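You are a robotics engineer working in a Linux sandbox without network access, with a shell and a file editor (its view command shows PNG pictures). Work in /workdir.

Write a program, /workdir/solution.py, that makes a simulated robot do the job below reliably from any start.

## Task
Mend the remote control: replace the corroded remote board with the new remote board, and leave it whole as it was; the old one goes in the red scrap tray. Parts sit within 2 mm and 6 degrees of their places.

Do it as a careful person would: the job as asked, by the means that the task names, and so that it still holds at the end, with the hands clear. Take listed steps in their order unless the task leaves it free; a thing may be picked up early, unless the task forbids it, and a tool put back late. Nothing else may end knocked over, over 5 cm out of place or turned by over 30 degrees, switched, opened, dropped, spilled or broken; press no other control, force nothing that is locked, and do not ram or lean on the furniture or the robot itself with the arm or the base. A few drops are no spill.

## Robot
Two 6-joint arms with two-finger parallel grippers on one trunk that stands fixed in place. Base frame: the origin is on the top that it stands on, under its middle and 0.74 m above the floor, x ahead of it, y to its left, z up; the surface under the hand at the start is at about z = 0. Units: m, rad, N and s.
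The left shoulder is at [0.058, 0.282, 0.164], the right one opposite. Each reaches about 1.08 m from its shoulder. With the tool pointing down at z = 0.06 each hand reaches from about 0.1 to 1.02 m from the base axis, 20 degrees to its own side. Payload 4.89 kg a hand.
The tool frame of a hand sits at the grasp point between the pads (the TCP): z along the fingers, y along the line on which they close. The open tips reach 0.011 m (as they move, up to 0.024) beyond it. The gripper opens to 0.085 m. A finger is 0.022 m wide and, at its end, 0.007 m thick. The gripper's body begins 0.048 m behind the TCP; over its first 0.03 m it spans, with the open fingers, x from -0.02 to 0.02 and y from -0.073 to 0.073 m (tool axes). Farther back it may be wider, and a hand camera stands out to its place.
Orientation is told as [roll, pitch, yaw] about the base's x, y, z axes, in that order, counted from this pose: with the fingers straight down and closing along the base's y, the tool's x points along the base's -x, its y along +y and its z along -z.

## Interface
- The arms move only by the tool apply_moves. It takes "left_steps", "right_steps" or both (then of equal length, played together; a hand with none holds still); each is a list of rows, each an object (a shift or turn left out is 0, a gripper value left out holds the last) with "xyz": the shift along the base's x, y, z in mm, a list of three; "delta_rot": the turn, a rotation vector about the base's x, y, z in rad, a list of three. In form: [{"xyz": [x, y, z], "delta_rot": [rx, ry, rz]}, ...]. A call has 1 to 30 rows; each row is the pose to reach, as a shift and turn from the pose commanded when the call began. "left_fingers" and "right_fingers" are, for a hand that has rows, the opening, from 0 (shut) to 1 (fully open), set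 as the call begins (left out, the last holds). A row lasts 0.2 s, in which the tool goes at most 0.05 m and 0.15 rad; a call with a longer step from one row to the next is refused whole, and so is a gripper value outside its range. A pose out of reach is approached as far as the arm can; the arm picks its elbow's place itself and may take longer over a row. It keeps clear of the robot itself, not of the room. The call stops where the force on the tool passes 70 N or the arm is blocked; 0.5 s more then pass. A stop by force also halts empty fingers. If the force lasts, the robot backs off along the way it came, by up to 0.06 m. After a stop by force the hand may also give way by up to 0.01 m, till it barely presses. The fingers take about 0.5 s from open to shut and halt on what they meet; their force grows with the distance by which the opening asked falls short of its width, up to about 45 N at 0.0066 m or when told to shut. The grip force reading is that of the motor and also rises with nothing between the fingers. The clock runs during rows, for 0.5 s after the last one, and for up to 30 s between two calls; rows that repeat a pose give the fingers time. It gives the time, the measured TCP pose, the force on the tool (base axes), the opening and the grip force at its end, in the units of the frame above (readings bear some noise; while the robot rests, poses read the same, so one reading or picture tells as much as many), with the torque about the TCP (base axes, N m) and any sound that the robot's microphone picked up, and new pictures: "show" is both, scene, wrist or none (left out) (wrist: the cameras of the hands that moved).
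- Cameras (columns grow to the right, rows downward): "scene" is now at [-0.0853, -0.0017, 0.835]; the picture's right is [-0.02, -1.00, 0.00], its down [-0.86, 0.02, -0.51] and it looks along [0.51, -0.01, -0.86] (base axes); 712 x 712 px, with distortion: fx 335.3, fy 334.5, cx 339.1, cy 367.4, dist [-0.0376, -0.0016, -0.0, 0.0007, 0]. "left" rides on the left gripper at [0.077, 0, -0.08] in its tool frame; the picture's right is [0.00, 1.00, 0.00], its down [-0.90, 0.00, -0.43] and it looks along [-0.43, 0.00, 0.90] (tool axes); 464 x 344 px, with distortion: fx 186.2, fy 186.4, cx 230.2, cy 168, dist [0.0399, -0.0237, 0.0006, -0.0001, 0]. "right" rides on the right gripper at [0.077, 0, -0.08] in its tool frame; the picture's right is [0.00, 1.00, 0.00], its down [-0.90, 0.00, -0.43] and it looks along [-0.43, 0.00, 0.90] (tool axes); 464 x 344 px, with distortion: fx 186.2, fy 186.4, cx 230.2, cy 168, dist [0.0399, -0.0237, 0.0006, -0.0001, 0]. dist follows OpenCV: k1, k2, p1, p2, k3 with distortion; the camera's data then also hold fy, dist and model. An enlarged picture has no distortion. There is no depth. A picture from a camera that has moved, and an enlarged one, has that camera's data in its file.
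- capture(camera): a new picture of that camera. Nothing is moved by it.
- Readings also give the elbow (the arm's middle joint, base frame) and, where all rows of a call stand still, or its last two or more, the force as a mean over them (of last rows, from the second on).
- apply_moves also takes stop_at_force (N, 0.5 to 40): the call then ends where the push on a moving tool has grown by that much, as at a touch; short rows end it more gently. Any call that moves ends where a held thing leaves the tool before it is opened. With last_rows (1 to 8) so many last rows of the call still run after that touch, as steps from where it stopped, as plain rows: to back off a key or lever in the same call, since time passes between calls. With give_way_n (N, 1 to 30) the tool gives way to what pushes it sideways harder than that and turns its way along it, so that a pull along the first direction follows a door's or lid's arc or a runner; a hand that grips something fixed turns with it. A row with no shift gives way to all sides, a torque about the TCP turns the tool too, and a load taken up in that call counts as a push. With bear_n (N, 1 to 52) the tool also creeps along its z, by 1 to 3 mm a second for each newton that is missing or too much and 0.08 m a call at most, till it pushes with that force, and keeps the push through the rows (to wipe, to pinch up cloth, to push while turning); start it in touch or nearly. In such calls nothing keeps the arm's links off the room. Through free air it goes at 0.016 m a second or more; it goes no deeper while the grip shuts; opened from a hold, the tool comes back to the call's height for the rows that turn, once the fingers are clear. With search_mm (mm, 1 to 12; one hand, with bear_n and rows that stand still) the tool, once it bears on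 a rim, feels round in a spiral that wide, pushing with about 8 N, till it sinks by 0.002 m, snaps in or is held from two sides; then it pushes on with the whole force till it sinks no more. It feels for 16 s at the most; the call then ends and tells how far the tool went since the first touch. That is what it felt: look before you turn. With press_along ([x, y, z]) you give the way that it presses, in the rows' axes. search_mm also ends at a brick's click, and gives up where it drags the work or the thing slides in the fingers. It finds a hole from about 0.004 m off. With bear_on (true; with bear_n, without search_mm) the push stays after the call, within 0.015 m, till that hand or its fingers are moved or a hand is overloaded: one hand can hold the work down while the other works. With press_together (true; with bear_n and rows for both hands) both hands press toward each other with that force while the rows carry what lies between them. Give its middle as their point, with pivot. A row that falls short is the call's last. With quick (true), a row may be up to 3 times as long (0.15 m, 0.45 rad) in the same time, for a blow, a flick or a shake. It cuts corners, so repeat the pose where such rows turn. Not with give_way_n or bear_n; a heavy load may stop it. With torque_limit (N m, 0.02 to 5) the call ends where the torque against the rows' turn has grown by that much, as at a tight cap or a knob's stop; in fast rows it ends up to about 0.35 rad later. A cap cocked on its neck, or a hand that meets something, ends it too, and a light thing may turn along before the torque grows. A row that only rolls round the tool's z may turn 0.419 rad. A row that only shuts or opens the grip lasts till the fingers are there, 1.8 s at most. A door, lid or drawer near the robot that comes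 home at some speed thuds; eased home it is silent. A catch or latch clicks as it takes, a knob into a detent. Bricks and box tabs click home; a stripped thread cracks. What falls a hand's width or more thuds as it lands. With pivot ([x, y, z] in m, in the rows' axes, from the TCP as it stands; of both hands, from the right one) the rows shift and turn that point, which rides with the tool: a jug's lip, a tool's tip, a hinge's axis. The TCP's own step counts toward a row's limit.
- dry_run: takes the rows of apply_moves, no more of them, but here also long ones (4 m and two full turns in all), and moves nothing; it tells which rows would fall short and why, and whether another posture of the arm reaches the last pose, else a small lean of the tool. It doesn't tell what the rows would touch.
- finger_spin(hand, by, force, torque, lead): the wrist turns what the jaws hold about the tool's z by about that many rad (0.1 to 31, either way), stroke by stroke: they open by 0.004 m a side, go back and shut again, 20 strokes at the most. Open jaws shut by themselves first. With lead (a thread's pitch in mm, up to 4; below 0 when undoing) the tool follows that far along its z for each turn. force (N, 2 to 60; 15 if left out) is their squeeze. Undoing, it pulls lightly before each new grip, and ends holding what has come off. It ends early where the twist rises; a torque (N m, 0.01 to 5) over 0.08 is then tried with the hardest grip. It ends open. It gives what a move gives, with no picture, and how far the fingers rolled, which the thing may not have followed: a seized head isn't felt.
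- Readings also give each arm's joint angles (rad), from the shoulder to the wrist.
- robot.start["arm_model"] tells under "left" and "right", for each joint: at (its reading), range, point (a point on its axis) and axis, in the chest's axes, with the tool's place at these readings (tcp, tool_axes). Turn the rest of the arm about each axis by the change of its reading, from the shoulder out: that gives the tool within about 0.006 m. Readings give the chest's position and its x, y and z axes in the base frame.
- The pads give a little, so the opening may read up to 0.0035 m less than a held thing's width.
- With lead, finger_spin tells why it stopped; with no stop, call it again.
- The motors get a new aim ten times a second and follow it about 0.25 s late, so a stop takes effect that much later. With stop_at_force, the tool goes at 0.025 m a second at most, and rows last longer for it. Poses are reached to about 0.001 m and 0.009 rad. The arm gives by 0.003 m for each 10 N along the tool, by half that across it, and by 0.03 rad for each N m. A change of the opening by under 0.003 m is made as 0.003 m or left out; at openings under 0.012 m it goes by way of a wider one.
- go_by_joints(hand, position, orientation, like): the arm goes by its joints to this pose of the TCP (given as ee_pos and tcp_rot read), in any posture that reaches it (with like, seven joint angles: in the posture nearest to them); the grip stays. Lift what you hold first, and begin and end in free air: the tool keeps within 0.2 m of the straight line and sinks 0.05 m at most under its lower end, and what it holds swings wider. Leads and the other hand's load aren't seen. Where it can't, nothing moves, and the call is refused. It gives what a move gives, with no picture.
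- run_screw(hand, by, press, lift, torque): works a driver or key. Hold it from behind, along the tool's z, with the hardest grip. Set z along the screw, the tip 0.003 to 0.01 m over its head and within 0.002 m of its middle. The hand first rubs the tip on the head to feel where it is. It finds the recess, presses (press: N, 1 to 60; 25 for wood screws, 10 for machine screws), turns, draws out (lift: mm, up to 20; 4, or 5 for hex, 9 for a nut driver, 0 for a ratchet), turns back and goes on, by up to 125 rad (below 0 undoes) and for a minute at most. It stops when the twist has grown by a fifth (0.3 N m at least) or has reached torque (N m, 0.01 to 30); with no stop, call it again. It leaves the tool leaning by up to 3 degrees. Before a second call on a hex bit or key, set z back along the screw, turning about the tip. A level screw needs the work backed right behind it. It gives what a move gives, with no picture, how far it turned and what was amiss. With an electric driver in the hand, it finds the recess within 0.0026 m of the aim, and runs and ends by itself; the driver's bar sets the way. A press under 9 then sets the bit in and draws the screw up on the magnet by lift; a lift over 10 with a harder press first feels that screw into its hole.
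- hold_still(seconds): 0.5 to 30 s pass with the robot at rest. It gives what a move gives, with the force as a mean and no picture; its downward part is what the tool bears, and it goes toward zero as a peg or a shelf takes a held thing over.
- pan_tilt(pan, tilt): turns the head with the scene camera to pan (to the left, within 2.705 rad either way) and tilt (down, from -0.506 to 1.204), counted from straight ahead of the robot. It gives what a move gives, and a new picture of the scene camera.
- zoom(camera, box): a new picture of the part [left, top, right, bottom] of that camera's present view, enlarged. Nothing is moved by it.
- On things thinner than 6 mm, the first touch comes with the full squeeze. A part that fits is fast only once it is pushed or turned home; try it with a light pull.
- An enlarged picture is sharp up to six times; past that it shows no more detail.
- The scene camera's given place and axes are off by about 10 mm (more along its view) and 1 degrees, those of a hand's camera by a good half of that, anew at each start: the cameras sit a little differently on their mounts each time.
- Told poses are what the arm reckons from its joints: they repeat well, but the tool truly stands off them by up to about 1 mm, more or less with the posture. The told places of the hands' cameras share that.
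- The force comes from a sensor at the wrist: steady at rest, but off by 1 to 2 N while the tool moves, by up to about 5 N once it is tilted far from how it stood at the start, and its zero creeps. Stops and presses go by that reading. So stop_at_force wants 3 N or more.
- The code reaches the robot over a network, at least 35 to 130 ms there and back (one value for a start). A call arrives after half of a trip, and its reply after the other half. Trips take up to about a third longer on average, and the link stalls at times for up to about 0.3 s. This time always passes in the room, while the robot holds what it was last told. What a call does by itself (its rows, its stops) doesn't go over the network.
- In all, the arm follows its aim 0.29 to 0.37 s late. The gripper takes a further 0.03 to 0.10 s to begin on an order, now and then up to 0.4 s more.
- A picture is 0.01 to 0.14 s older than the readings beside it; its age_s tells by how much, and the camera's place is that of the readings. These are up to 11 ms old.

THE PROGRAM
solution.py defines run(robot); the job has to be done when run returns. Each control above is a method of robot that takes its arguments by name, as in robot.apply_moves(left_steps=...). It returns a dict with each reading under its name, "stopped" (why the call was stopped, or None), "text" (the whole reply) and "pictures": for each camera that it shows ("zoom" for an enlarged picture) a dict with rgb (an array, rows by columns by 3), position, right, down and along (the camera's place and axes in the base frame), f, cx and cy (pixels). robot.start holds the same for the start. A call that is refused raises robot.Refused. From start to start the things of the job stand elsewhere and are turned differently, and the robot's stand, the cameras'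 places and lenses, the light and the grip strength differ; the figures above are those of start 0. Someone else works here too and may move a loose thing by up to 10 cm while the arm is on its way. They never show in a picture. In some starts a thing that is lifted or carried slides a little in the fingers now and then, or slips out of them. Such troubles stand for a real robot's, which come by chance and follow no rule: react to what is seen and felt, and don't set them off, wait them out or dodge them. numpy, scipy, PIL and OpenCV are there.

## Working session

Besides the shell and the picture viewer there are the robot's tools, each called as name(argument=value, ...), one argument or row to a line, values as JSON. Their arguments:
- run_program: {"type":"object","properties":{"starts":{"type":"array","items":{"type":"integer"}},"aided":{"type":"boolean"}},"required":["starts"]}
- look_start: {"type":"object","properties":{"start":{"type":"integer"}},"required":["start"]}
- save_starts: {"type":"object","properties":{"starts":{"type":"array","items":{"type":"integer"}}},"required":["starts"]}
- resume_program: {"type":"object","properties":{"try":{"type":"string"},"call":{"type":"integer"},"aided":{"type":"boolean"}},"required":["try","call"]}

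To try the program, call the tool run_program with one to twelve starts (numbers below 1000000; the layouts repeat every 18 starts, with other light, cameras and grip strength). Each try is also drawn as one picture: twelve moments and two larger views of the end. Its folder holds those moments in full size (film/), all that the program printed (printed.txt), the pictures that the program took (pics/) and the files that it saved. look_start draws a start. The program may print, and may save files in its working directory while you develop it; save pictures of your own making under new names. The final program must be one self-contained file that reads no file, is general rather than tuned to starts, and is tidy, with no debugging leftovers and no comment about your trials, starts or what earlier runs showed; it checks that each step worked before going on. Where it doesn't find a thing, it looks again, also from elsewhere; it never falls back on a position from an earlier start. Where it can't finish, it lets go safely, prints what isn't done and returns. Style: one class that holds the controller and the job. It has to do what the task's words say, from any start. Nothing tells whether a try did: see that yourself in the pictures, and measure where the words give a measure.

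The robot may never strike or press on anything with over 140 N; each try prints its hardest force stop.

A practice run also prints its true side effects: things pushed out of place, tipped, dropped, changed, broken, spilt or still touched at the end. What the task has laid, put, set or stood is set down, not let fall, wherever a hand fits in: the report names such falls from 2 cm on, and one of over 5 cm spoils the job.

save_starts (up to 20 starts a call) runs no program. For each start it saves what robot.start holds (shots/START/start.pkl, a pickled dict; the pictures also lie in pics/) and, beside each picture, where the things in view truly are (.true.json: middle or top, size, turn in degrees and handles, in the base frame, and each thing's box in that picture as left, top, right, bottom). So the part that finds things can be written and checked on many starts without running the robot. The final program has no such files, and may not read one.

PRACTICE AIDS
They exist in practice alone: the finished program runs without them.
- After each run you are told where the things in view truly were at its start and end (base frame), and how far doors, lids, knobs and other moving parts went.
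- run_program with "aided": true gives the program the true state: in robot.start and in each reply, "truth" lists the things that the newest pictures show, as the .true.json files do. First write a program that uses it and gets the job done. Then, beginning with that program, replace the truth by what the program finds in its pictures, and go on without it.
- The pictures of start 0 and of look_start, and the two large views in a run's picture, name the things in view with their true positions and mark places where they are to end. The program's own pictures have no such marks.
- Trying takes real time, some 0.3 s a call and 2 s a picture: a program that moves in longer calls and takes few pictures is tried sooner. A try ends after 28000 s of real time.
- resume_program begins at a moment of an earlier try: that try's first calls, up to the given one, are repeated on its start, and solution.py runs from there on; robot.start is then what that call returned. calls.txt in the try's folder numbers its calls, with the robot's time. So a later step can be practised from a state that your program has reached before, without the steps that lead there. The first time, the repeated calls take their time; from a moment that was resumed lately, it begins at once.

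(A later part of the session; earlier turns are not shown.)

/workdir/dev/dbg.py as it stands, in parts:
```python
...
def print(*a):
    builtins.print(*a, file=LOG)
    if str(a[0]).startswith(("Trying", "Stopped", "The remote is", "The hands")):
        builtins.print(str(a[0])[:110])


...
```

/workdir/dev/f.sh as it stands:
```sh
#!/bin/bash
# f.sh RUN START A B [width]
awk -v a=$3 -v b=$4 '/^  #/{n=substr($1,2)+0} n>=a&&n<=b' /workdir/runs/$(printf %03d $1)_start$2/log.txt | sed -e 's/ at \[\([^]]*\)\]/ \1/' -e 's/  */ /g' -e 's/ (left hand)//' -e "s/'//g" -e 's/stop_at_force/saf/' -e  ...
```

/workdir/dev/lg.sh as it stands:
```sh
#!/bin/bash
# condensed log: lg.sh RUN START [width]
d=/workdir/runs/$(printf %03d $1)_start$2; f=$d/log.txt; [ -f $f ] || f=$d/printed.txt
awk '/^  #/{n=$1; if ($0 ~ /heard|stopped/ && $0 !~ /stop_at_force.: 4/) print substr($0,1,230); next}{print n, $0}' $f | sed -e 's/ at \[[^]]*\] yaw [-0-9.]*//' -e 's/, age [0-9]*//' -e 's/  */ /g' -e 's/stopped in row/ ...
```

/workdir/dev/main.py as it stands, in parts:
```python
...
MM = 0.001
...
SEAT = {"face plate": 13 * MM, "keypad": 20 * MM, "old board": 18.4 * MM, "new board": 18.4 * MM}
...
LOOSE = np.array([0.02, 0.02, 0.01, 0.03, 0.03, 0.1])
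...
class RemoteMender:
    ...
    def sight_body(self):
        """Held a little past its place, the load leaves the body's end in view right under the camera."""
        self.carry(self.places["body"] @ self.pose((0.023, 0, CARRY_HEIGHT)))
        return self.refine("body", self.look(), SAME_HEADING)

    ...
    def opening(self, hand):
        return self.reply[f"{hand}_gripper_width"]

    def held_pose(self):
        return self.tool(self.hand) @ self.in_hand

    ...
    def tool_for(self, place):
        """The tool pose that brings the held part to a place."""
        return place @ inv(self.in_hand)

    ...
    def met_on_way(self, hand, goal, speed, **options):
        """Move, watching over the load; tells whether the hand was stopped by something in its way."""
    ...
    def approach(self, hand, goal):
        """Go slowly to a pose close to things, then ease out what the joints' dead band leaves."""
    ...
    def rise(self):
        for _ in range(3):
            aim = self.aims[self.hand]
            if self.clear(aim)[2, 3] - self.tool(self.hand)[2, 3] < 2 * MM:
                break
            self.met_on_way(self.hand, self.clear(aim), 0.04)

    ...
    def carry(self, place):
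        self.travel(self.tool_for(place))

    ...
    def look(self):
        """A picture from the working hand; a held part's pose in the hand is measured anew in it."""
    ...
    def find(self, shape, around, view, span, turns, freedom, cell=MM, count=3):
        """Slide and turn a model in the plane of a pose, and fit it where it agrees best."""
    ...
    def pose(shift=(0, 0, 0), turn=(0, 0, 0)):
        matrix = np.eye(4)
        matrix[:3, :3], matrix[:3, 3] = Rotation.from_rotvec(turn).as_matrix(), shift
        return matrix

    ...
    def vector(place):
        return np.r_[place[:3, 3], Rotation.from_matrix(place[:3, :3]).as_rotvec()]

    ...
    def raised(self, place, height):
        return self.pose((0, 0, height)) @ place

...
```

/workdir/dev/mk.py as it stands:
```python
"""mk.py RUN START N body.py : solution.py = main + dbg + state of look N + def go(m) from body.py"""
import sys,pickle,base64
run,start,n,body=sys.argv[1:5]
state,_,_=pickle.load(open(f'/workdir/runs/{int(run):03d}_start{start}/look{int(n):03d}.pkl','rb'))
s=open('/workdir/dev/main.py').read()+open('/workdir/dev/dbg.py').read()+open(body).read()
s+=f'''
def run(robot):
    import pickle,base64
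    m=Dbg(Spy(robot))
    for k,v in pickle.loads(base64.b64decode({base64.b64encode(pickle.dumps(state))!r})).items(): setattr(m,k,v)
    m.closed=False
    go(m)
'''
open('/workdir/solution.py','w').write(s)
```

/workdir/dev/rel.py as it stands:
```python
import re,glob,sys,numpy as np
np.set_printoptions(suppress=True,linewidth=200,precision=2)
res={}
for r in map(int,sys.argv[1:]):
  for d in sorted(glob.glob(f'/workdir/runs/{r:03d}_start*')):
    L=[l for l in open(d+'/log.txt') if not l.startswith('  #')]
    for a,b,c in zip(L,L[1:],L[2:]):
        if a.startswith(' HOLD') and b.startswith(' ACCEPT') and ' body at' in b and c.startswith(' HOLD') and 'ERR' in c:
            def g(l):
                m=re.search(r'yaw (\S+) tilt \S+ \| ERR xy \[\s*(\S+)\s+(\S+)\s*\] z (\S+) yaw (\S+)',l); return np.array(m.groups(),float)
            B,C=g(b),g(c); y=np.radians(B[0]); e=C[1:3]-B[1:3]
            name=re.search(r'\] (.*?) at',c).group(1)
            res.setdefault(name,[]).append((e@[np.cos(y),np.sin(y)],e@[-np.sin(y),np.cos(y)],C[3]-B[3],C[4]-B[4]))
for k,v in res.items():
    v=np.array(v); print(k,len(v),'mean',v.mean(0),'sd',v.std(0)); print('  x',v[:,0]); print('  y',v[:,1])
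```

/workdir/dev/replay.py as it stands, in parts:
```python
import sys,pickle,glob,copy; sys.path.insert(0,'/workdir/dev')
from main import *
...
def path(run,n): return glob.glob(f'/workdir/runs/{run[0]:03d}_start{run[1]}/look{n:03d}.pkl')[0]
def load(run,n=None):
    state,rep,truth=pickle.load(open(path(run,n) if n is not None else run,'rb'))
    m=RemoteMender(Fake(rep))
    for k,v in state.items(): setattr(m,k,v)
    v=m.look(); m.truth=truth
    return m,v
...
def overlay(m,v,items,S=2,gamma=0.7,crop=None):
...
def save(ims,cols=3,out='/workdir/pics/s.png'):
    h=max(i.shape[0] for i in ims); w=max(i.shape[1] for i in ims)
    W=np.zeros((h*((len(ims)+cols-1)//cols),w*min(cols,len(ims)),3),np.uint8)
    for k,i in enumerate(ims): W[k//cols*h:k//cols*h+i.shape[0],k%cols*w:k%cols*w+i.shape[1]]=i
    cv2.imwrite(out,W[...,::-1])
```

```bash
cd /workdir; for s in 1 10 11 15 2; do echo "== $s"; dev/lg.sh 31 $s 150 | grep -E "keypad|Trying|heard" | grep -v "ACCEPT\|=====" | cut -c1-140; grep -A3 "left_fingers': 0.199" runs/031_start$s/log.txt | grep "#" | head -3| cut -c1-130; done
```

```text
== 1
 #49 88s l n7 [0.3501, 0.0732, 0.0585] [0.003, -0.007, -2.281] F[0.3, -0.4, -0.4] w0.05 g25.8 ['heard: pop']
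#88 HOLD [ 7.2 0. 28.1 6.2 -1. 2.6] keypad tilt 0.4 | ERR xy [-1.3 -1.1] z 0.5 yaw 0.2 (tilt 0)
#90 HOLD [ 7.4 -0.9 28.1 5.8 -4.1 3.4] keypad tilt 0.4 | ERR xy [-0.9 -1. ] z 0.7 yaw 0.1 (tilt 1)
#93 HOLD [ 7.4 -0.8 28.1 4.3 -5.9 2.2] keypad tilt 0.3 | ERR xy [-0.7 -0.6] z 0.8 yaw -0.3 (tilt 0)
#186 HOLD [ 7.1 -0.8 29.2 2.6 -14.2 4. ] keypad tilt 0.7 | ERR xy [-1.4 -0.9] z -0.9 yaw -0.6 (tilt 0)
#188 HOLD [ 7. -0. 29.4 0.4 -13.4 1.9] keypad tilt 0.2 | ERR xy [-1.2 -1.2] z -0.0 yaw -0.4 (tilt 1)
#191 HOLD [ 7.1 -0. 29. -0.2 -12.6 2.5] keypad tilt 0.1 | ERR xy [-1.3 -0.7] z 0.0 yaw -0.4 (tilt 1)
 #245 408s l n15 [0.3498, 0.0727, 0.0536] [-0.002, 0.003, -2.283] F[-4.0, 1.8, 32.2] w0.0364 g7.4 {'bear_n': 32} ['heard: snap']
  #86 148s l n4 [0.3439, 0.0682, 0.0549] [0.0, 0.003, -2.285] F[-1.4, 0.2, 3.1] w0.0316 g28.5 {'left_fingers': 0.199} 
  #87 150s l n4 [0.345, 0.0685, 0.0727] [0.0, 0.003, -2.281] F[0.6, -0.1, -0.5] w0.032 g28.5  
  #88 151s l n1 [0.345, 0.0684, 0.0726] [0.0, 0.003, -2.281] F[0.3, -0.2, -0.7] w0.032 g28.7 {'show': 'wrist'} 
== 10
 #53 90s l n5 [0.3259, 0.0313, 0.0502] [0.0, 0.002, -1.522] F[-0.2, -0.2, -1.5] w0.05 g34.1 ['heard: pop']
#90 HOLD [ 7.1 -0.3 27.4 -3.5 -4.5 1.4] keypad tilt 0.2 | ERR xy [-0.6 0.5] z 0.5 yaw -0.2 (tilt 0)
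#92 Trying again to take the keypad out: the keypad slipped out of the fingers.
#107 HOLD [ 7. -0.7 29.7 2. -14.3 2.9] keypad tilt 0.7 | ERR xy [-1.3 0.4] z 0.1 yaw -0.1 (tilt 0)
#110 NOHOLD [ 7. -0.7 29.7 2. -14.3 2.9] keypad tilt 0.3 | ERR xy [-1.1 0.8] z -0.3 yaw -0.1 (tilt 0)
#113 HOLD [ 7.1 -0.3 29.9 2.4 -14.9 3.1] keypad tilt 0.3 | ERR xy [-1.2 0.9] z 0.7 yaw -0.6 (tilt 1)
#214 HOLD [ 7.2 -0.4 29.3 8.8 0.5 6. ] keypad tilt 0.4 | ERR xy [-0.6 0.5] z 0.4 yaw 0.1 (tilt 0)
#217 HOLD [ 7.6 -0.4 29.2 4.4 1.9 4.4] keypad tilt 0.5 | ERR xy [-0.3 1. ] z 0.7 yaw -0.2 (tilt 1)
#220 HOLD [ 7.5 -0.3 29. 8.3 2.7 3.6] keypad tilt 0.5 | ERR xy [-0.1 1. ] z 0.2 yaw -0.1 (tilt 1)
 #272 434s l n15 [0.3261, 0.0312, 0.0539] [0.002, -0.002, -1.522] F[-3.4, 4.6, 32.1] w0.0368 g9.2 {'bear_n': 32} ['heard: snap']
  #88 148s l n4 [0.3255, 0.024, 0.0547] [-0.002, 0.003, -1.52] F[-0.5, -0.2, 0.8] w0.0316 g38.7 {'left_fingers': 0.199} 
  #89 150s l n4 [0.3252, 0.0243, 0.073] [0.0, 0.003, -1.52] F[0.2, 0.2, -1.4] w0.032 g39.1  
  #90 151s l n1 [0.3251, 0.0243, 0.0729] [0.0, 0.003, -1.52] F[0.2, 0.1, -1.6] w0.032 g38.6 {'show': 'wrist'} 
== 11
 #55 90s l n7 [0.2925, -0.0304, 0.0584] [0.003, -0.009, -1.447] F[-0.8, -0.2, 0.9] w0.05 g27.8 ['heard: pop']
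#90 HOLD [ 7.5 -1.7 27.8 -1.5 -8.7 2.4] keypad tilt 0.3 | ERR xy [-1.6 1.1] z 0.5 yaw -0.5 (tilt 0)
#92 HOLD [ 7.2 -1.9 27.7 -1.4 -13.4 3. ] keypad tilt 0.5 | ERR xy [-1.9 1. ] z 0.4 yaw -0.8 (tilt 0)
#95 HOLD [ 7.1 -1.9 27.5 -4.4 -10.5 2.4] keypad tilt 0.3 | ERR xy [-1.9 0.5] z 1.4 yaw -0.2 (tilt 1)
#188 NOHOLD [ 7.5 -0.4 28. 3. 2. 3.1] keypad tilt 0.0 | ERR xy [-0.5 0.4] z 0.0 yaw -0.2 (tilt 0)
#190 NOHOLD [ 7.5 -0.4 28. 3. 2. 3.1] keypad tilt 0.1 | ERR xy [ 0.1 -0.3] z 0.5 yaw -0.3 (tilt 0)
#193 HOLD [ 8.2 -1.8 28.4 -2.5 -12.9 5.5] keypad tilt 1.0 | ERR xy [-2.1 1. ] z -0.5 yaw -0.4 (tilt 0)
 #250 388s l n15 [0.2883, -0.0323, 0.0533] [0.002, -0.003, -1.44] F[-2.5, 2.7, 29.8] w0.038 g6.2 {'bear_n': 32} ['heard: snap']
  #88 143s l n4 [0.2901, -0.0383, 0.0544] [-0.003, 0.002, -1.438] F[-0.7, -1.1, 1.9] w0.0317 g31.2 {'left_fingers': 0.199} 
  #89 144s l n4 [0.2902, -0.0382, 0.0723] [-0.003, 0.003, -1.438] F[-0.7, -0.5, -0.4] w0.032 g31.7  
  #90 145s l n1 [0.2902, -0.0382, 0.0722] [-0.003, 0.003, -1.438] F[-1.0, 0.0, -0.2] w0.032 g30.5 {'show': 'wrist'} 
== 15
 #55 87s l n5 [0.3335, 0.02, 0.0496] [0.0, 0.002, -2.142] F[-0.4, -0.3, -0.7] w0.05 g28.8 ['heard: pop']
#98 HOLD [ 7.5 0. 29.5 -8.1 -10.2 -3.3] keypad tilt 0.6 | ERR xy [-0.9 -0.9] z -0.2 yaw -0.5 (tilt 0)
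#100 NOHOLD [ 7.5 0. 29.5 -8.1 -10.2 -3.3] keypad tilt 0.3 | ERR xy [-0.4 -1.1] z 0.5 yaw 0.4 (tilt 0)
#103 HOLD [ 7.9 -0.6 29.6 -6.6 -18.7 -2. ] keypad tilt 0.2 | ERR xy [-0.7 -0.1] z 0.9 yaw -0.2 (tilt 1)
#202 HOLD [ 7.4 -0.6 28. 1.4 -11.5 0.8] keypad tilt 0.7 | ERR xy [-0.4 -0.8] z -0.6 yaw -0.3 (tilt 0)
#204 HOLD [ 7. -0.4 28.1 0.3 -6.8 1. ] keypad tilt 0.4 | ERR xy [-0.6 -0.1] z 0.8 yaw -0.1 (tilt 1)
#206 HOLD [ 7.4 -0.1 27.9 3.6 -5.5 0.6] keypad tilt 0.1 | ERR xy [-0.1 -0.4] z 0.5 yaw -0.0 (tilt 0)
 #254 387s l n15 [0.3354, 0.0201, 0.0538] [0.0, 0.0, -2.148] F[-6.0, 5.1, 31.9] w0.0364 g9.1 {'bear_n': 32} ['heard: snap']
  #96 148s l n4 [0.3295, 0.0133, 0.0554] [-0.004, 0.001, -2.141] F[-0.5, 0.2, 2.5] w0.0216 g16.9 {'left_fingers': 0.199} 
  #97 149s l n4 [0.3292, 0.0137, 0.0734] [-0.004, 0.001, -2.141] F[-0.2, -0.3, -0.5] w0.0196 g10.5  
  #98 150s l n1 [0.3291, 0.0137, 0.0733] [-0.004, 0.001, -2.141] F[0.0, -0.4, -0.7] w0.0196 g10.2 {'show': 'wrist'} 
== 2
 #54 90s l n5 [0.2228, 0.1268, 0.05] [-0.003, 0.003, -0.779] F[-0.8, 0.6, 0.4] w0.0499 g32.2 ['heard: pop']
#97 HOLD [ 7.7 1.1 29.1 1.8 -9.1 -3.6] keypad tilt 0.5 | ERR xy [-0.5 0.6] z -1.1 yaw 0.3 (tilt 0)
#99 NOHOLD [ 7.7 1.1 29.1 1.8 -9.1 -3.6] keypad tilt 0.3 | ERR xy [-0.3 0.7] z 0.5 yaw 0.5 (tilt 0)
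#102 HOLD [ 7.7 0.7 29.3 2.6 -22.5 -1.4] keypad tilt 0.7 | ERR xy [-1.1 1. ] z -0.3 yaw -0.2 (tilt 1)
#205 HOLD [ 7.1 0.8 29.5 -3.3 -20.7 3. ] keypad tilt 1.1 | ERR xy [0.5 0.9] z -0.3 yaw -0.1 (tilt 0)
#208 HOLD [ 5.8 1.2 30.3 0.5 -18.2 3.6] keypad tilt 0.3 | ERR xy [1.2 0.7] z -0.8 yaw 0.4 (tilt 1)
#210 HOLD [ 5.8 1.1 30. 2.4 -17.7 3.6] keypad tilt 0.1 | ERR xy [0.5 0.8] z -0.1 yaw -0.2 (tilt 1)
#243 Trying again to snap the face plate on: the hand met something on its way.
 #270 418s l n15 [0.2255, 0.1279, 0.0539] [0.0, -0.003, -0.791] F[-5.0, 4.3, 33.0] w0.0375 g6.1 {'bear_n': 32} ['heard: snap']
  #95 155s l n4 [0.2284, 0.1221, 0.0552] [0.0, 0.0, -0.784] F[-0.6, 0.6, 3.6] w0.0201 g9.2 {'left_fingers': 0.199} 
  #96 156s l n4 [0.2292, 0.1224, 0.0731] [0.0, 0.0, -0.784] F[-0.5, 0.2, -0.4] w0.0201 g9.5  
  #97 157s l n1 [0.2291, 0.1224, 0.073] [0.0, 0.0, -0.784] F[-0.5, 0.1, -0.5] w0.0201 g9.8 {'show': 'wrist'} 
```

```bash
cd /workdir; dev/f.sh 31 10 86 107 170; for s in 1 10 11 15 2; do echo == $s;  n=$(dev/lg.sh 31 $s | grep "HOLD.*keypad" | tail -1 | cut -d' ' -f1 | tr -d '#'); dev/f.sh 31 $s $n $((n+22)) 150 | grep -B2 -A2 "saf: 4" | head -5;  dev/lg.sh 31 $s | grep -B2 "===== snap" | head -2; done
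```

```text
 #86 146s l n2 [0.3247 0.024 0.0537] [0.0 0.002 -1.52] F[0.2 -0.6 -0.2] w0.04 g0.1 
 #87 147s l n2 [0.3256 0.024 0.0546] [0.0 0.002 -1.52] F[0.2 -0.4 -0.8] w0.04 g0.0 
 #88 148s l n4 [0.3255 0.024 0.0547] [-0.002 0.003 -1.52] F[-0.5 -0.2 0.8] w0.0316 g38.7 {left_fingers: 0.199} 
 #89 150s l n4 [0.3252 0.0243 0.073] [0.0 0.003 -1.52] F[0.2 0.2 -1.4] w0.032 g39.1 
 #90 151s l n1 [0.3251 0.0243 0.0729] [0.0 0.003 -1.52] F[0.2 0.1 -1.6] w0.032 g38.6 {show: wrist} 
 HOLD [ 7.1 -0.3 27.4 -3.5 -4.5 1.4] keypad 324.4 31.5 45.5 yaw -87.2 tilt 0.2 | ERR xy [-0.6 0.5] z 0.5 yaw -0.2 (tilt 0)
 #91 153s l n13 [0.3265 -0.0861 0.0739] [0.0 0.002 -1.55] F[0.1 -0.1 -1.0] w0.016 g0.0 [row 6: the held thing left the tool
 #92 154s l n1 [0.3267 -0.0862 0.074] [0.0 -0.002 -1.55] F[0.2 0.1 -0.8] w0.016 g0.0 
Trying again to take the keypad out: the keypad slipped out of the fingers.
 #93 155s l n2 [0.3268 -0.0861 0.0803] [0.0 -0.002 -1.55] F[-0.3 0.2 -1.5] w0.016 g0.1 
 #94 157s l n2 [0.3266 -0.099 0.08] [0.002 -0.002 -1.55] F[-0.9 0.2 -0.8] w0.0852 g0.1 {left_fingers: 1.0} 
 #95 158s l n4 [0.3266 -0.0993 0.0705] [0.002 -0.002 -1.55] F[0.2 -0.5 0.1] w0.0852 g0.1 {saf: 7} 
 #96 159s l n1 [0.3265 -0.0992 0.0705] [0.002 -0.002 -1.55] F[0.1 -0.7 0.0] w0.0852 g0.1 {show: wrist} 
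 ACCEPT [0.23 0.2 0.18 0.23] keypad 324.1 -42.5 34.2 yaw -94.9 tilt 0.3 | ERR xy [-0.9 0.5] z 0.2 yaw 0.1 (tilt 0)
 #97 161s l n3 [0.3266 -0.0989 0.0795] [0.002 -0.002 -1.55] F[0.0 -0.4 -1.3] w0.0852 g0.1 
 #98 162s l n3 [0.3234 -0.0499 0.0799] [0.002 0.002 -1.656] F[0.1 -1.2 -0.3] w0.0392 g0.1 {left_fingers: 0.462} 
 #99 164s l n2 [0.3235 -0.0499 0.077] [0.002 0.002 -1.656] F[-0.3 -0.4 0.4] w0.0388 g0.1 {saf: 7} 
 #100 165s l n5 [0.3235 -0.0502 0.066] [0.002 0.002 -1.656] F[0.3 -0.1 0.3] w0.0388 g0.0 {saf: 7} 
 #101 167s l n2 [0.3236 -0.0492 0.065] [0.002 0.002 -1.656] F[0.0 -0.3 0.8] w0.0388 g0.0 
 #102 168s l n2 [0.3236 -0.0501 0.065] [0.002 0.002 -1.656] F[-0.1 -0.2 0.5] w0.0388 g0.1 
 #103 169s l n1 [0.3236 -0.0501 0.065] [0.002 0.002 -1.656] F[0.1 0.1 0.3] w0.0388 g0.1 {show: wrist} 
 ACCEPT [0.84 0.26 0.14] keypad 324.2 -42.3 34.3 yaw -94.9 tilt 0.2 | ERR xy [-0.8 0.7] z 0.3 yaw 0.1 (tilt 0)
 #104 170s l n3 [0.3235 -0.0493 0.0616] [0.002 0.002 -1.656] F[-1.1 0.1 0.1] w0.0388 g0.0 {saf: 7} 
 #105 172s l n4 [0.3238 -0.0497 0.0629] [0.002 0.0 -1.656] F[0.0 -1.5 2.3] w0.0196 g10.5 {left_fingers: 0.199} 
 #106 173s l n3 [0.3238 -0.0496 0.0728] [0.002 0.002 -1.656] F[-0.3 0.0 -0.6] w0.0196 g10.4 
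 #107 174s l n1 [0.3238 -0.0496 0.0728] [0.002 0.002 -1.656] F[-0.5 -0.4 -0.4] w0.0196 g10.6 {show: wrist} 
 HOLD [ 7. -0.7 29.7 2. -14.3 2.9] keypad 323.7 -42.6 43.1 yaw -95.1 tilt 0.7 | ERR xy [-1.3 0.4] z 0.1 yaw -0.1 (tilt 0)
== 1
 #199 332s l n2 [0.3438 0.0675 0.0603] [-0.002 0.012 -2.274] F[-0.4 -0.3 -0.1] w0.0196 g10.0 
 #200 334s l n2 [0.344 0.0685 0.0601] [-0.002 0.012 -2.274] F[-0.3 -0.8 -0.2] w0.0196 g10.2 
 #201 336s l n10 [0.3443 0.0683 0.056] [-0.002 0.011 -2.274] F[0.4 -0.4 0.3] w0.0196 g10.3 {saf: 4} [row 9: F
 #202 338s l n4 [0.3443 0.0683 0.056] [-0.002 0.011 -2.274] F[0.2 -0.6 0.2] w0.0392 g0.1 {left_fingers: 0.462} 
 #203 339s l n4 [0.3445 0.0683 0.0793] [-0.002 0.011 -2.274] F[0.4 -0.5 -0.6] w0.0392 g0.1 
#206 ACCEPT [1.0, 0.23, 0.21] keypad tilt 0.1 | ERR xy [-1.2 -0.9] z -0.1 yaw -0.6 (tilt 0)
#206 ACCEPT [1.0, 0.31, 0.31] body tilt 0.0 | ERR xy [-1.1 -1.1] z -0.2 yaw -0.6 (tilt 0)
== 10
 #221 354s l n4 [0.3255 0.0243 0.0644] [0.009 -0.003 -1.517] F[0.1 0.2 0.1] w0.0196 g10.2 {saf: 7} 
 #222 355s l n3 [0.3257 0.0241 0.0602] [0.009 -0.003 -1.517] F[-0.9 -1.1 0.2] w0.0196 g9.8 {saf: 7} 
 #223 357s l n10 [0.3258 0.0243 0.0563] [0.009 -0.003 -1.518] F[-0.8 -1.0 1.2] w0.0196 g9.8 {saf: 4} [row 9: F
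 #224 359s l n4 [0.3258 0.0243 0.0563] [0.009 -0.003 -1.518] F[-0.8 -0.8 0.6] w0.0396 g0.1 {left_fingers: 0.462} 
 #225 361s l n4 [0.3253 0.0245 0.0802] [0.009 -0.003 -1.518] F[-0.2 0.2 -0.2] w0.0396 g0.1 
#228 ACCEPT [0.99, 0.24, 0.24] keypad tilt 0.2 | ERR xy [-0.9 0.6] z 0.5 yaw -0.2 (tilt 0)
#228 ACCEPT [1.0, 0.39, 0.31] body tilt 0.0 | ERR xy [-1. 1.5] z -0.0 yaw -0.2 (tilt 0)
== 11
 #198 311s l n2 [0.289 -0.0394 0.0595] [-0.005 0.016 -1.424] F[-0.6 -0.3 -0.4] w0.0196 g9.3 
 #199 312s l n2 [0.2903 -0.0394 0.0603] [-0.003 0.016 -1.424] F[-1.5 0.0 -0.4] w0.0196 g10.1 
 #200 315s l n10 [0.2897 -0.0393 0.0553] [-0.005 0.016 -1.424] F[-1.4 -0.6 0.2] w0.0196 g10.2 {saf: 4} [row 10: F
 #201 316s l n4 [0.2897 -0.0393 0.0553] [-0.005 0.016 -1.424] F[-1.2 -0.8 0.1] w0.0392 g0.0 {left_fingers: 0.462} 
 #202 318s l n5 [0.2898 -0.0393 0.08] [-0.005 0.016 -1.424] F[-0.9 -0.6 0.0] w0.0392 g0.1 
#205 ACCEPT [1.0, 0.22, 0.17] keypad tilt 0.5 | ERR xy [-1.4 0.9] z 0.2 yaw -0.1 (tilt 0)
#205 ACCEPT [0.99, 0.28] body tilt 0.0 | ERR xy [-1.6 0.2] z 0.0 yaw -0.1 (tilt 0)
== 15
 #207 316s l n5 [0.3309 0.0152 0.0634] [0.002 0.005 -2.147] F[-0.4 -0.5 0.1] w0.02 g9.2 {saf: 7} 
 #208 317s l n3 [0.3309 0.0149 0.0598] [0.002 0.005 -2.147] F[-0.5 -0.4 0.1] w0.02 g9.4 {saf: 7} 
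 #209 319s l n10 [0.3308 0.015 0.0546] [0.002 0.004 -2.147] F[-0.6 0.0 0.7] w0.02 g9.1 {saf: 4} [row 10: F
 #210 321s l n4 [0.3308 0.015 0.0545] [0.002 0.004 -2.147] F[-0.4 -0.4 0.4] w0.0396 g0.0 {left_fingers: 0.462} 
 #211 323s l n5 [0.3307 0.0152 0.0793] [0.002 0.004 -2.147] F[-0.1 0.1 0.0] w0.0396 g0.0 
#214 ACCEPT [1.0, 0.25, 0.22] keypad tilt 0.3 | ERR xy [-0.4 -0.5] z -0.1 yaw -0.1 (tilt 0)
#214 ACCEPT [1.0, 0.31] body tilt 0.0 | ERR xy [-1.1 -0. ] z 0.1 yaw -0.1 (tilt 0)
== 2
 #213 331s l n2 [0.2281 0.1244 0.0655] [0.003 0.016 -0.786] F[-0.2 -0.7 0.3] w0.0201 g9.8 
 #214 332s l n3 [0.2283 0.1242 0.0616] [0.003 0.016 -0.786] F[-0.1 -0.4 0.1] w0.0201 g9.8 {saf: 7} 
 #215 335s l n10 [0.2279 0.1242 0.0556] [0.004 0.012 -0.785] F[-0.5 0.0 3.1] w0.0201 g10.2 {saf: 4} 
 #216 337s l n4 [0.2281 0.1241 0.0546] [0.004 0.012 -0.785] F[-0.2 -0.4 0.7] w0.0397 g0.0 {left_fingers: 0.462} 
 #217 339s l n5 [0.2278 0.1243 0.08] [0.004 0.012 -0.785] F[-0.3 -0.6 0.4] w0.0397 g0.0 
#220 ACCEPT [1.0, 0.4, 0.24] keypad tilt 0.1 | ERR xy [-0. 0.8] z -0.1 yaw -0.2 (tilt 0)
#220 ACCEPT [1.0, 0.29, 0.28] body tilt 0.0 | ERR xy [0.4 1.3] z -0.1 yaw -0.2 (tilt 0)
```

```bash
cd /workdir; dev/f.sh 31 2 232 258 160; python3 dev/rel.py 31
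```

```text
 #232 360s l n5 [0.264 -0.1376 0.0456] [0.004 0.002 -1.519] F[-0.4 -0.1 0.6] w0.0583 g0.0 {saf: 7} 
 #233 361s l n1 [0.264 -0.1377 0.0457] [0.004 0.002 -1.519] F[-0.3 -0.1 0.6] w0.0583 g0.1 {show: wrist} 
 ACCEPT [1.0 0.29 0.29] face plate 263.8 -137.2 6.7 yaw -86.8 tilt 0.3 | ERR xy [0.8 1.8] z -0.3 yaw 0.2 (tilt 0)
 #234 363s l n6 [0.2637 -0.1376 0.0315] [0.004 0.002 -1.519] F[0.1 -0.7 0.4] w0.0583 g0.0 {saf: 7} 
 #235 365s l n4 [0.2636 -0.1376 0.0316] [0.002 0.002 -1.517] F[-0.2 0.0 0.9] w0.0499 g29.2 {left_fingers: 0.469} 
 #236 366s l n6 [0.2637 -0.1375 0.0701] [0.004 0.002 -1.519] F[0.1 -0.4 -0.2] w0.0499 g30.3 
 #237 367s l n1 [0.2638 -0.1376 0.0701] [0.004 0.002 -1.519] F[0.1 -0.1 -0.2] w0.0499 g30.0 {show: wrist} 
 HOLD [ 0.3 0.6 24.4 5.1 -3.7 -0.7] face plate 264.5 -137.2 45.7 yaw -87.0 tilt 0.1 | ERR xy [0.5 1.8] z -0.3 yaw 0.0 (tilt 0)
 #238 372s l n14 [0.2402 0.1123 0.0721] [0.007 0.004 -0.793] F[-0.2 -0.5 0.4] w0.0499 g30.2 
 #239 372s l n1 [0.2402 0.1121 0.0721] [0.005 0.002 -0.793] F[-0.3 -0.4 0.5] w0.0499 g29.9 {show: wrist} 
 HOLD [-0.3 1.4 24.6 0.3 -3.7 -2. ] face plate 241.5 113. 47.5 yaw -45.3 tilt 0.3 | ERR xy [-0.5 2. ] z -0.5 yaw -0.3 (tilt 0)
 ACCEPT [0.72 0.16 0.15] body 224.7 129.5 6.9 yaw -45.2 tilt 0.0 | ERR xy [0.8 1.3] z -0.1 yaw -0.2 (tilt 0)
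 #240 374s l n3 [0.2234 0.1285 0.0693] [-0.002 0.005 -0.791] F[0.2 -0.7 -0.1] w0.0499 g29.7 
 #241 375s l n3 [0.2236 0.1285 0.0619] [-0.002 0.005 -0.793] F[-0.5 -0.8 -0.4] w0.0499 g29.9 {saf: 7} 
 #242 376s l n1 [0.2236 0.1285 0.0619] [-0.002 0.005 -0.793] F[-0.7 -0.6 -0.1] w0.0499 g29.7 {show: wrist} 
 HOLD [-0.5 1.2 24.6 2.8 -3.5 -2.4] face plate 224.7 129. 37.3 yaw -45.3 tilt 0.3 | ERR xy [-0.3 2. ] z 0.3 yaw -0.3 (tilt 0)
 #243 378s l n4 [0.2239 0.1288 0.0556] [0.0 -0.012 -0.794] F[-1.5 -0.5 5.6] w0.0499 g29.6 {saf: 7} 
Trying again to snap the face plate on: the hand met something on its way.
 #244 379s l n3 [0.2235 0.1288 0.068] [0.0 0.002 -0.791] F[-0.1 -0.3 -0.2] w0.0499 g30.2 
 #245 380s l n1 [0.2236 0.1287 0.068] [0.0 0.0 -0.791] F[-0.2 -0.3 0.0] w0.0499 g29.9 {show: wrist} 
 HOLD [ -0.6 1. 24.6 0.5 -16.7 -0. ] face plate 224.7 129. 43.4 yaw -45.3 tilt 1.0 | ERR xy [-0.3 1. ] z 0.4 yaw -0.3 (tilt 1)
 #246 381s l n2 [0.2235 0.1287 0.071] [0.0 0.0 -0.791] F[-0.1 -0.6 -0.4] w0.0499 g29.9 
 #247 383s l n3 [0.2401 0.1126 0.0729] [0.0 0.012 -0.782] F[-0.4 -0.2 0.1] w0.0499 g29.5 
 #248 384s l n1 [0.2401 0.1126 0.0729] [0.0 0.012 -0.782] F[-0.7 -0.1 -0.1] w0.0499 g29.5 {show: wrist} 
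 HOLD [ -0.8 1.5 25. 1.3 -16.8 -0.2] face plate 241.5 113.3 47.9 yaw -44.8 tilt 0.3 | ERR xy [0.5 1.3] z -0.1 yaw 0.2 (tilt 0)
 ACCEPT [0.69 0.21 0.15] body 224.6 129.8 6.9 yaw -45.2 tilt 0.0 | ERR xy [0.7 1.6] z -0.1 yaw -0.2 (tilt 0)
 #249 385s l n3 [0.223 0.129 0.0702] [0.005 0.019 -0.791] F[-0.7 -0.7 -0.1] w0.0499 g29.8 
 #250 387s l n3 [0.2233 0.1288 0.0624] [0.005 0.019 -0.791] F[-0.2 -0.3 0.1] w0.0499 g30.1 {saf: 7} 
 #251 388s l n1 [0.2233 0.1288 0.0624] [0.005 0.019 -0.791] F[-0.2 -0.2 0.2] w0.0499 g29.5 {show: wrist} 
 HOLD [ -0.3 1.4 24.4 -1.1 -18.5 -0.3] face plate 224.3 130. 38. yaw -45.3 tilt 0.4 | ERR xy [0.3 2. ] z 0.0 yaw -0.3 (tilt 0)
 #252 389s l n5 [0.2241 0.1288 0.0531] [0.005 0.019 -0.791] F[-0.4 -0.5 0.5] w0.0499 g29.7 {saf: 7} 
 #253 391s l n3 [0.2239 0.1289 0.0493] [0.005 0.018 -0.791] F[-0.3 -0.2 1.2] w0.0499 g29.6 {saf: 7} 
 #254 392s l n2 [0.224 0.1289 0.0493] [0.005 0.018 -0.791] F[-0.4 -0.3 0.8] w0.0499 g30.0 
 #255 393s l n2 [0.2237 0.1292 0.0482] [0.005 0.019 -0.79] F[-0.4 -0.4 0.2] w0.0499 g29.8 
 #256 394s l n2 [0.2238 0.1281 0.049] [0.005 0.019 -0.79] F[-0.7 -0.3 0.0] w0.0499 g29.9 
 #257 395s l n2 [0.2238 0.1282 0.0489] [0.005 0.019 -0.79] F[-0.5 -0.4 0.0] w0.0499 g29.8 
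 #258 397s l n10 [0.2239 0.1281 0.0457] [0.004 0.019 -0.79] F[-0.7 -0.4 0.8] w0.0499 g29.7 {saf: 4} [row 6: F
new board 6 mean [-0.46 -0.33 -0.18  0.05] sd [0.45 0.35 0.38 0.15]
  x [-0.67  0.02 -0.66 -1.21  0.13 -0.35]
  y [-0.44  0.4  -0.42 -0.75 -0.39 -0.35]
keypad 4 mean [0.27 0.48 0.18 0.1 ] sd [0.42 0.62 0.15 0.07]
  x [ 0.44  0.65 -0.43  0.43]
  y [ 0.25  1.07  1.03 -0.42]
face plate 5 mean [-0.57 -0.15  0.1   0.12] sd [0.58 0.38 0.41 0.3 ]
  x [-0.77  0.5  -0.72 -1.27 -0.57]
  y [-0.79 -0.02  0.37 -0.29 -0.  ]
```

```bash
cd /workdir; cat > dev/g5.py <<'E'

def go(m):
    name=m.held; m.shallow=False
    for dx,dy in TESTS:
        before=m.places['body'].copy()
        m.sight_body()
        moved=m.vector(inv(before)@m.places['body'])*1000
        seat=m.raised(m.places['body'],SEAT[name])@m.pose((dx*MM,dy*MM,0))
        m.carry(m.raised(seat,17*MM)); m.look()
        m.approach('left',m.tool_for(m.raised(seat,GAP*MM)))
        m.met_on_way('left',m.tool_for(m.raised(seat,-2.5*MM)),0.004,stop_at_force=3)
        e=m.vector(inv(m.raised(m.places['body'],SEAT[name]))@m.held_pose())*1000
        print("RES moved before",np.round(moved[[0,1,5]],1),"| aim",dx,dy,"at",np.round(e[[0,1,5]],1),"gap",round(e[2],1))
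        m.rise()
GAP=14
TESTS=[(x,0) for x in (0.5,0,-0.5,-1,-1.5,-2,-2.5,1,0,-1,-2)]+[(-0.7,y) for y in (0.7,-0.7,1.3,-1.3,2,-2,0)]
E
python3 dev/mk.py 31 2 239 dev/g5.py
```

```text
(no output)
```

resume_program(
  try="031_start2",
  call=239,
  aided=true,
)

```text
start 2: the program ran to its end; ended at 617 s after 157 calls; force stops 0; side effects: rc face is still touched; picture: runs/032_start2/film.png
truly, at the start (base frame, m): remote body middle [0.237, 0.112, 0.02], turned -45.0 degrees; new remote board middle [0.338, -0.135, 0.016], turned -87.0 degrees; rubber keypad middle [0.223, 0.126, 0.032], turned -45.0 degrees; face plate middle [0.223, 0.126, 0.026], turned -45.0 degrees; red scrap tray top [0.252, 0.281, 0.011], turned 93.0 degrees; remote control leaflet middle [0.516, 0.052, 0.133], turned -88.0 degrees; blue t-shirt middle [0.403, 0.702, 0.046], its own corners (two of the hem, then the upper outer ends) [[0.361, 0.603, 0.002], [0.379, 0.635, 0.001], [0.443, 0.605, 0.03], [0.429, 0.605, 0.004]], the middle of its top edge [0.425, 0.76, 0.079], 13% lying open; job board middle [0.253, 0.071, 0.008], turned -87.0 degrees
truly, at the end (base frame, m): remote body middle [0.234, 0.119, 0.02], turned -46.0 degrees; rubber keypad middle [0.22, 0.133, 0.032], turned -45.0 degrees; face plate middle [0.22, 0.134, 0.051], turned -45.0 degrees; corroded remote board middle [0.253, 0.281, 0.012], turned 4.0 degrees; red scrap tray top [0.252, 0.281, 0.011], turned 93.0 degrees; job board middle [0.253, 0.071, 0.008], turned -87.0 degrees; scrap tray middle [0.252, 0.281, 0.016], turned -87.0 degrees; remote control leaflet middle [0.516, 0.052, 0.133], turned -88.0 degrees
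```

```bash
cd /workdir; grep -h RES runs/032_start2/log.txt | cut -c1-210; tail -3 runs/032_start2/printed.txt
```

```text
RES moved before [ 0.1  0.4 -0. ] | aim 0.5 0 at [ 0.8  0.4 -2.5] gap 12.6
RES moved before [0.1 0.1 0. ] | aim 0 0 at [ 0.6  0.2 -1.8] gap 12.3
RES moved before [-0.2 -0.2 -0. ] | aim -0.5 0 at [-0.5  0.2  6.3] gap 1.2
RES moved before [-0.3  0.2 -0. ] | aim -1 0 at [-0.6  0.5 -0.9] gap 1.2
RES moved before [-0.9  0.5 -0.1] | aim -1.5 0 at [-1.7 -0.  -0.9] gap 0.7
RES moved before [-1.6 -0.  -0. ] | aim -2 0 at [-1.6  0.  -0.8] gap 4.5
RES moved before [ 0.1  0.  -0. ] | aim -2.5 0 at [-2.6  0.4  5.7] gap 1.6
RES moved before [-1.8  0.  -0. ] | aim 1 0 at [ 1.7 -0.3  0. ] gap 13.0
RES moved before [ 0.2 -0.1 -0.1] | aim 0 0 at [ 0.2 -0.1  1.4] gap 1.1
RES moved before [-0.1  0.1 -0. ] | aim -1 0 at [-0.8  0.1 -0.4] gap 1.1
RES moved before [-0.1  0.5 -0.1] | aim -2 0 at [-1.3 -0.6 -0.6] gap 0.8
RES moved before [-1.3 -0.5 -0. ] | aim -0.7 0.7 at [-0.6  0.3 -0.6] gap 1.3
RES moved before [-0.   1.8 -0.1] | aim -0.7 -0.7 at [-0.7 -1.  -0.5] gap 1.0
RES moved before [-0.1 -0.1 -0.2] | aim -0.7 1.3 at [-0.4  1.4 -1. ] gap 6.3
RES moved before [ 0.4  0.3 -0.1] | aim -0.7 -1.3 at [-0.6 -1.3 -0.7] gap 0.8
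RES moved before [-0.2 -0.2 -0.1] | aim -0.7 2 at [-0.8  1.6 -0.4] gap 8.1
RES moved before [-0.2 -0.  -0.1] | aim -0.7 -2 at [-0.7 -1.6  0. ] gap 0.8
RES moved before [-0.2 -1.5 -0.1] | aim -0.7 0 at [-0.9 -0.1  0.1] gap 0.8
```

```bash
cd /workdir; for s in 1 10 11 15 2; do echo "== $s"; dev/lg.sh 31 $s 150 | grep -E "HOLD.*board" | cut -c1-120 | awk 'NR%3==1'; done; python3 - <<'E'
import sys; sys.path.insert(0,'/workdir/dev')
from replay import *
ims=[]
for run,n in (((31,11),188),((31,11),193),((31,15),100),((31,2),99),((31,12),54)):
    m,v=load(run,n)
    sh=m.shapes[m.held]; v.boxes=v.boxes[:-1]
    if m.held=='keypad':
        base=sh.points.copy(); out=[]
        for sq in (0.56,0.60,0.64,0.68,0.72):
            sh.points=base*(1,sq,1); p,q=m.find(sh,m.held_pose(),v,(0.025,0.002),[0],LOOSE)[0]; out.append((sq,round(q,2),np.round((inv(v.tool)@p)[:3,3]*1000,1).tolist()))
        print(run,n,m.opening('left'),out)
        sh.points=base*(1,m.opening('left')/0.0314,1)
    ims.append(overlay(m,v,[(m.held,m.held_pose())],S=3,crop=(170,60,290,310)))
save(ims,5)
E
```

```text
== 1
#123 HOLD [-0.5 -0.1 19.4 1.2 -8. 10. ] old board tilt 0.4 | ERR xy [-0.8 -0.7] z -0.8 yaw -0.7 (tilt 0)
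#154 HOLD [-0.4 -0.5 18.7 44.4 -7.2 -0.3] new board tilt 2.5 | ERR xy [-1.4 -0.5] z -0.4 yaw -0.4 (tilt 3)
== 10
#145 HOLD [ 0.2 -0.1 19.3 2.9 1.6 7. ] old board tilt 0.2 | ERR xy [-0.9 0.9] z -0.8 yaw -0.2 (tilt 0)
#175 HOLD [-0.2 -0.5 19.3 24.8 -6. -1.4] new board tilt 1.5 | ERR xy [-0.8 0.5] z -0.4 yaw 0.2 (tilt 2)
== 11
#122 HOLD [ 0.6 -1.6 19.6 9.1 -11.5 -0.1] old board tilt 0.9 | ERR xy [-2. 1.4] z -0.6 yaw -0.4 (tilt 0)
#152 HOLD [ 0.1 -1.7 18.7 59.9 -14.4 -0.3] new board tilt 3.6 | ERR xy [-2.1 0.2] z 0.1 yaw -0.1 (tilt 4)
#160 HOLD [ 0.2 -1.9 19.8 23.7 -13.1 5.7] new board tilt 0.9 | ERR xy [-2.2 0.9] z 0.2 yaw -0.3 (tilt 2)
== 15
#135 HOLD [-0.2 -0. 19.8 3.2 -1.1 -1.5] old board tilt 0.3 | ERR xy [-1. -0.4] z -1.3 yaw -0.3 (tilt 0)
#168 HOLD [ 0.2 -0.8 19.4 18.3 -3.4 3.5] new board tilt 1.1 | ERR xy [-0.2 -0.3] z -0.6 yaw -0.0 (tilt 1)
== 2
#127 HOLD [-0.9 1.3 19.6 -8.3 -3.2 7.9] old board tilt 0.3 | ERR xy [0.9 1.7] z -0.9 yaw 0.1 (tilt 1)
#165 HOLD [ 0. 0.7 19.3 -13.9 -6.1 1.3] new board tilt 0.9 | ERR xy [0.7 1.7] z -0.8 yaw -0.2 (tilt 1)
(31, 11) 188 0.0196 [(0.56, np.float64(0.66), [7.9, -2.4, 28.4]), (0.6, np.float64(0.62), [8.0, -2.4, 26.4]), (0.64, np.float64(0.64), [7.9, -2.3, 29.0]), (0.68, np.float64(0.43), [7.9, -2.3, 28.2]), (0.72, np.float64(0.3), [7.9, -2.3, 27.9])]
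(31, 11) 193 0.0196 [(0.56, np.float64(0.7), [8.2, -2.0, 28.5]), (0.6, np.float64(0.84), [8.3, -1.9, 26.3]), (0.64, np.float64(0.9), [8.2, -1.8, 29.7]), (0.68, np.float64(0.66), [8.2, -2.7, 28.5]), (0.72, np.float64(0.75), [8.2, -3.3, 29.0])]
(31, 15) 100 0.0196 [(0.56, np.float64(0.62), [7.8, -0.9, 29.9]), (0.6, np.float64(0.62), [7.8, -0.9, 30.0]), (0.64, np.float64(0.41), [7.6, 0.6, 29.7]), (0.68, np.float64(0.43), [7.7, 0.0, 30.2]), (0.72, np.float64(0.43), [7.7, 0.7, 29.9])]
(31, 2) 99 0.0201 [(0.56, np.float64(0.6), [7.8, 0.6, 29.4]), (0.6, np.float64(0.63), [7.8, 0.5, 29.3]), (0.64, np.float64(0.49), [7.7, 0.9, 29.5]), (0.68, np.float64(0.41), [7.7, 1.3, 29.5]), (0.72, np.float64(0.44), [7.8, 2.0, 28.8])]
```

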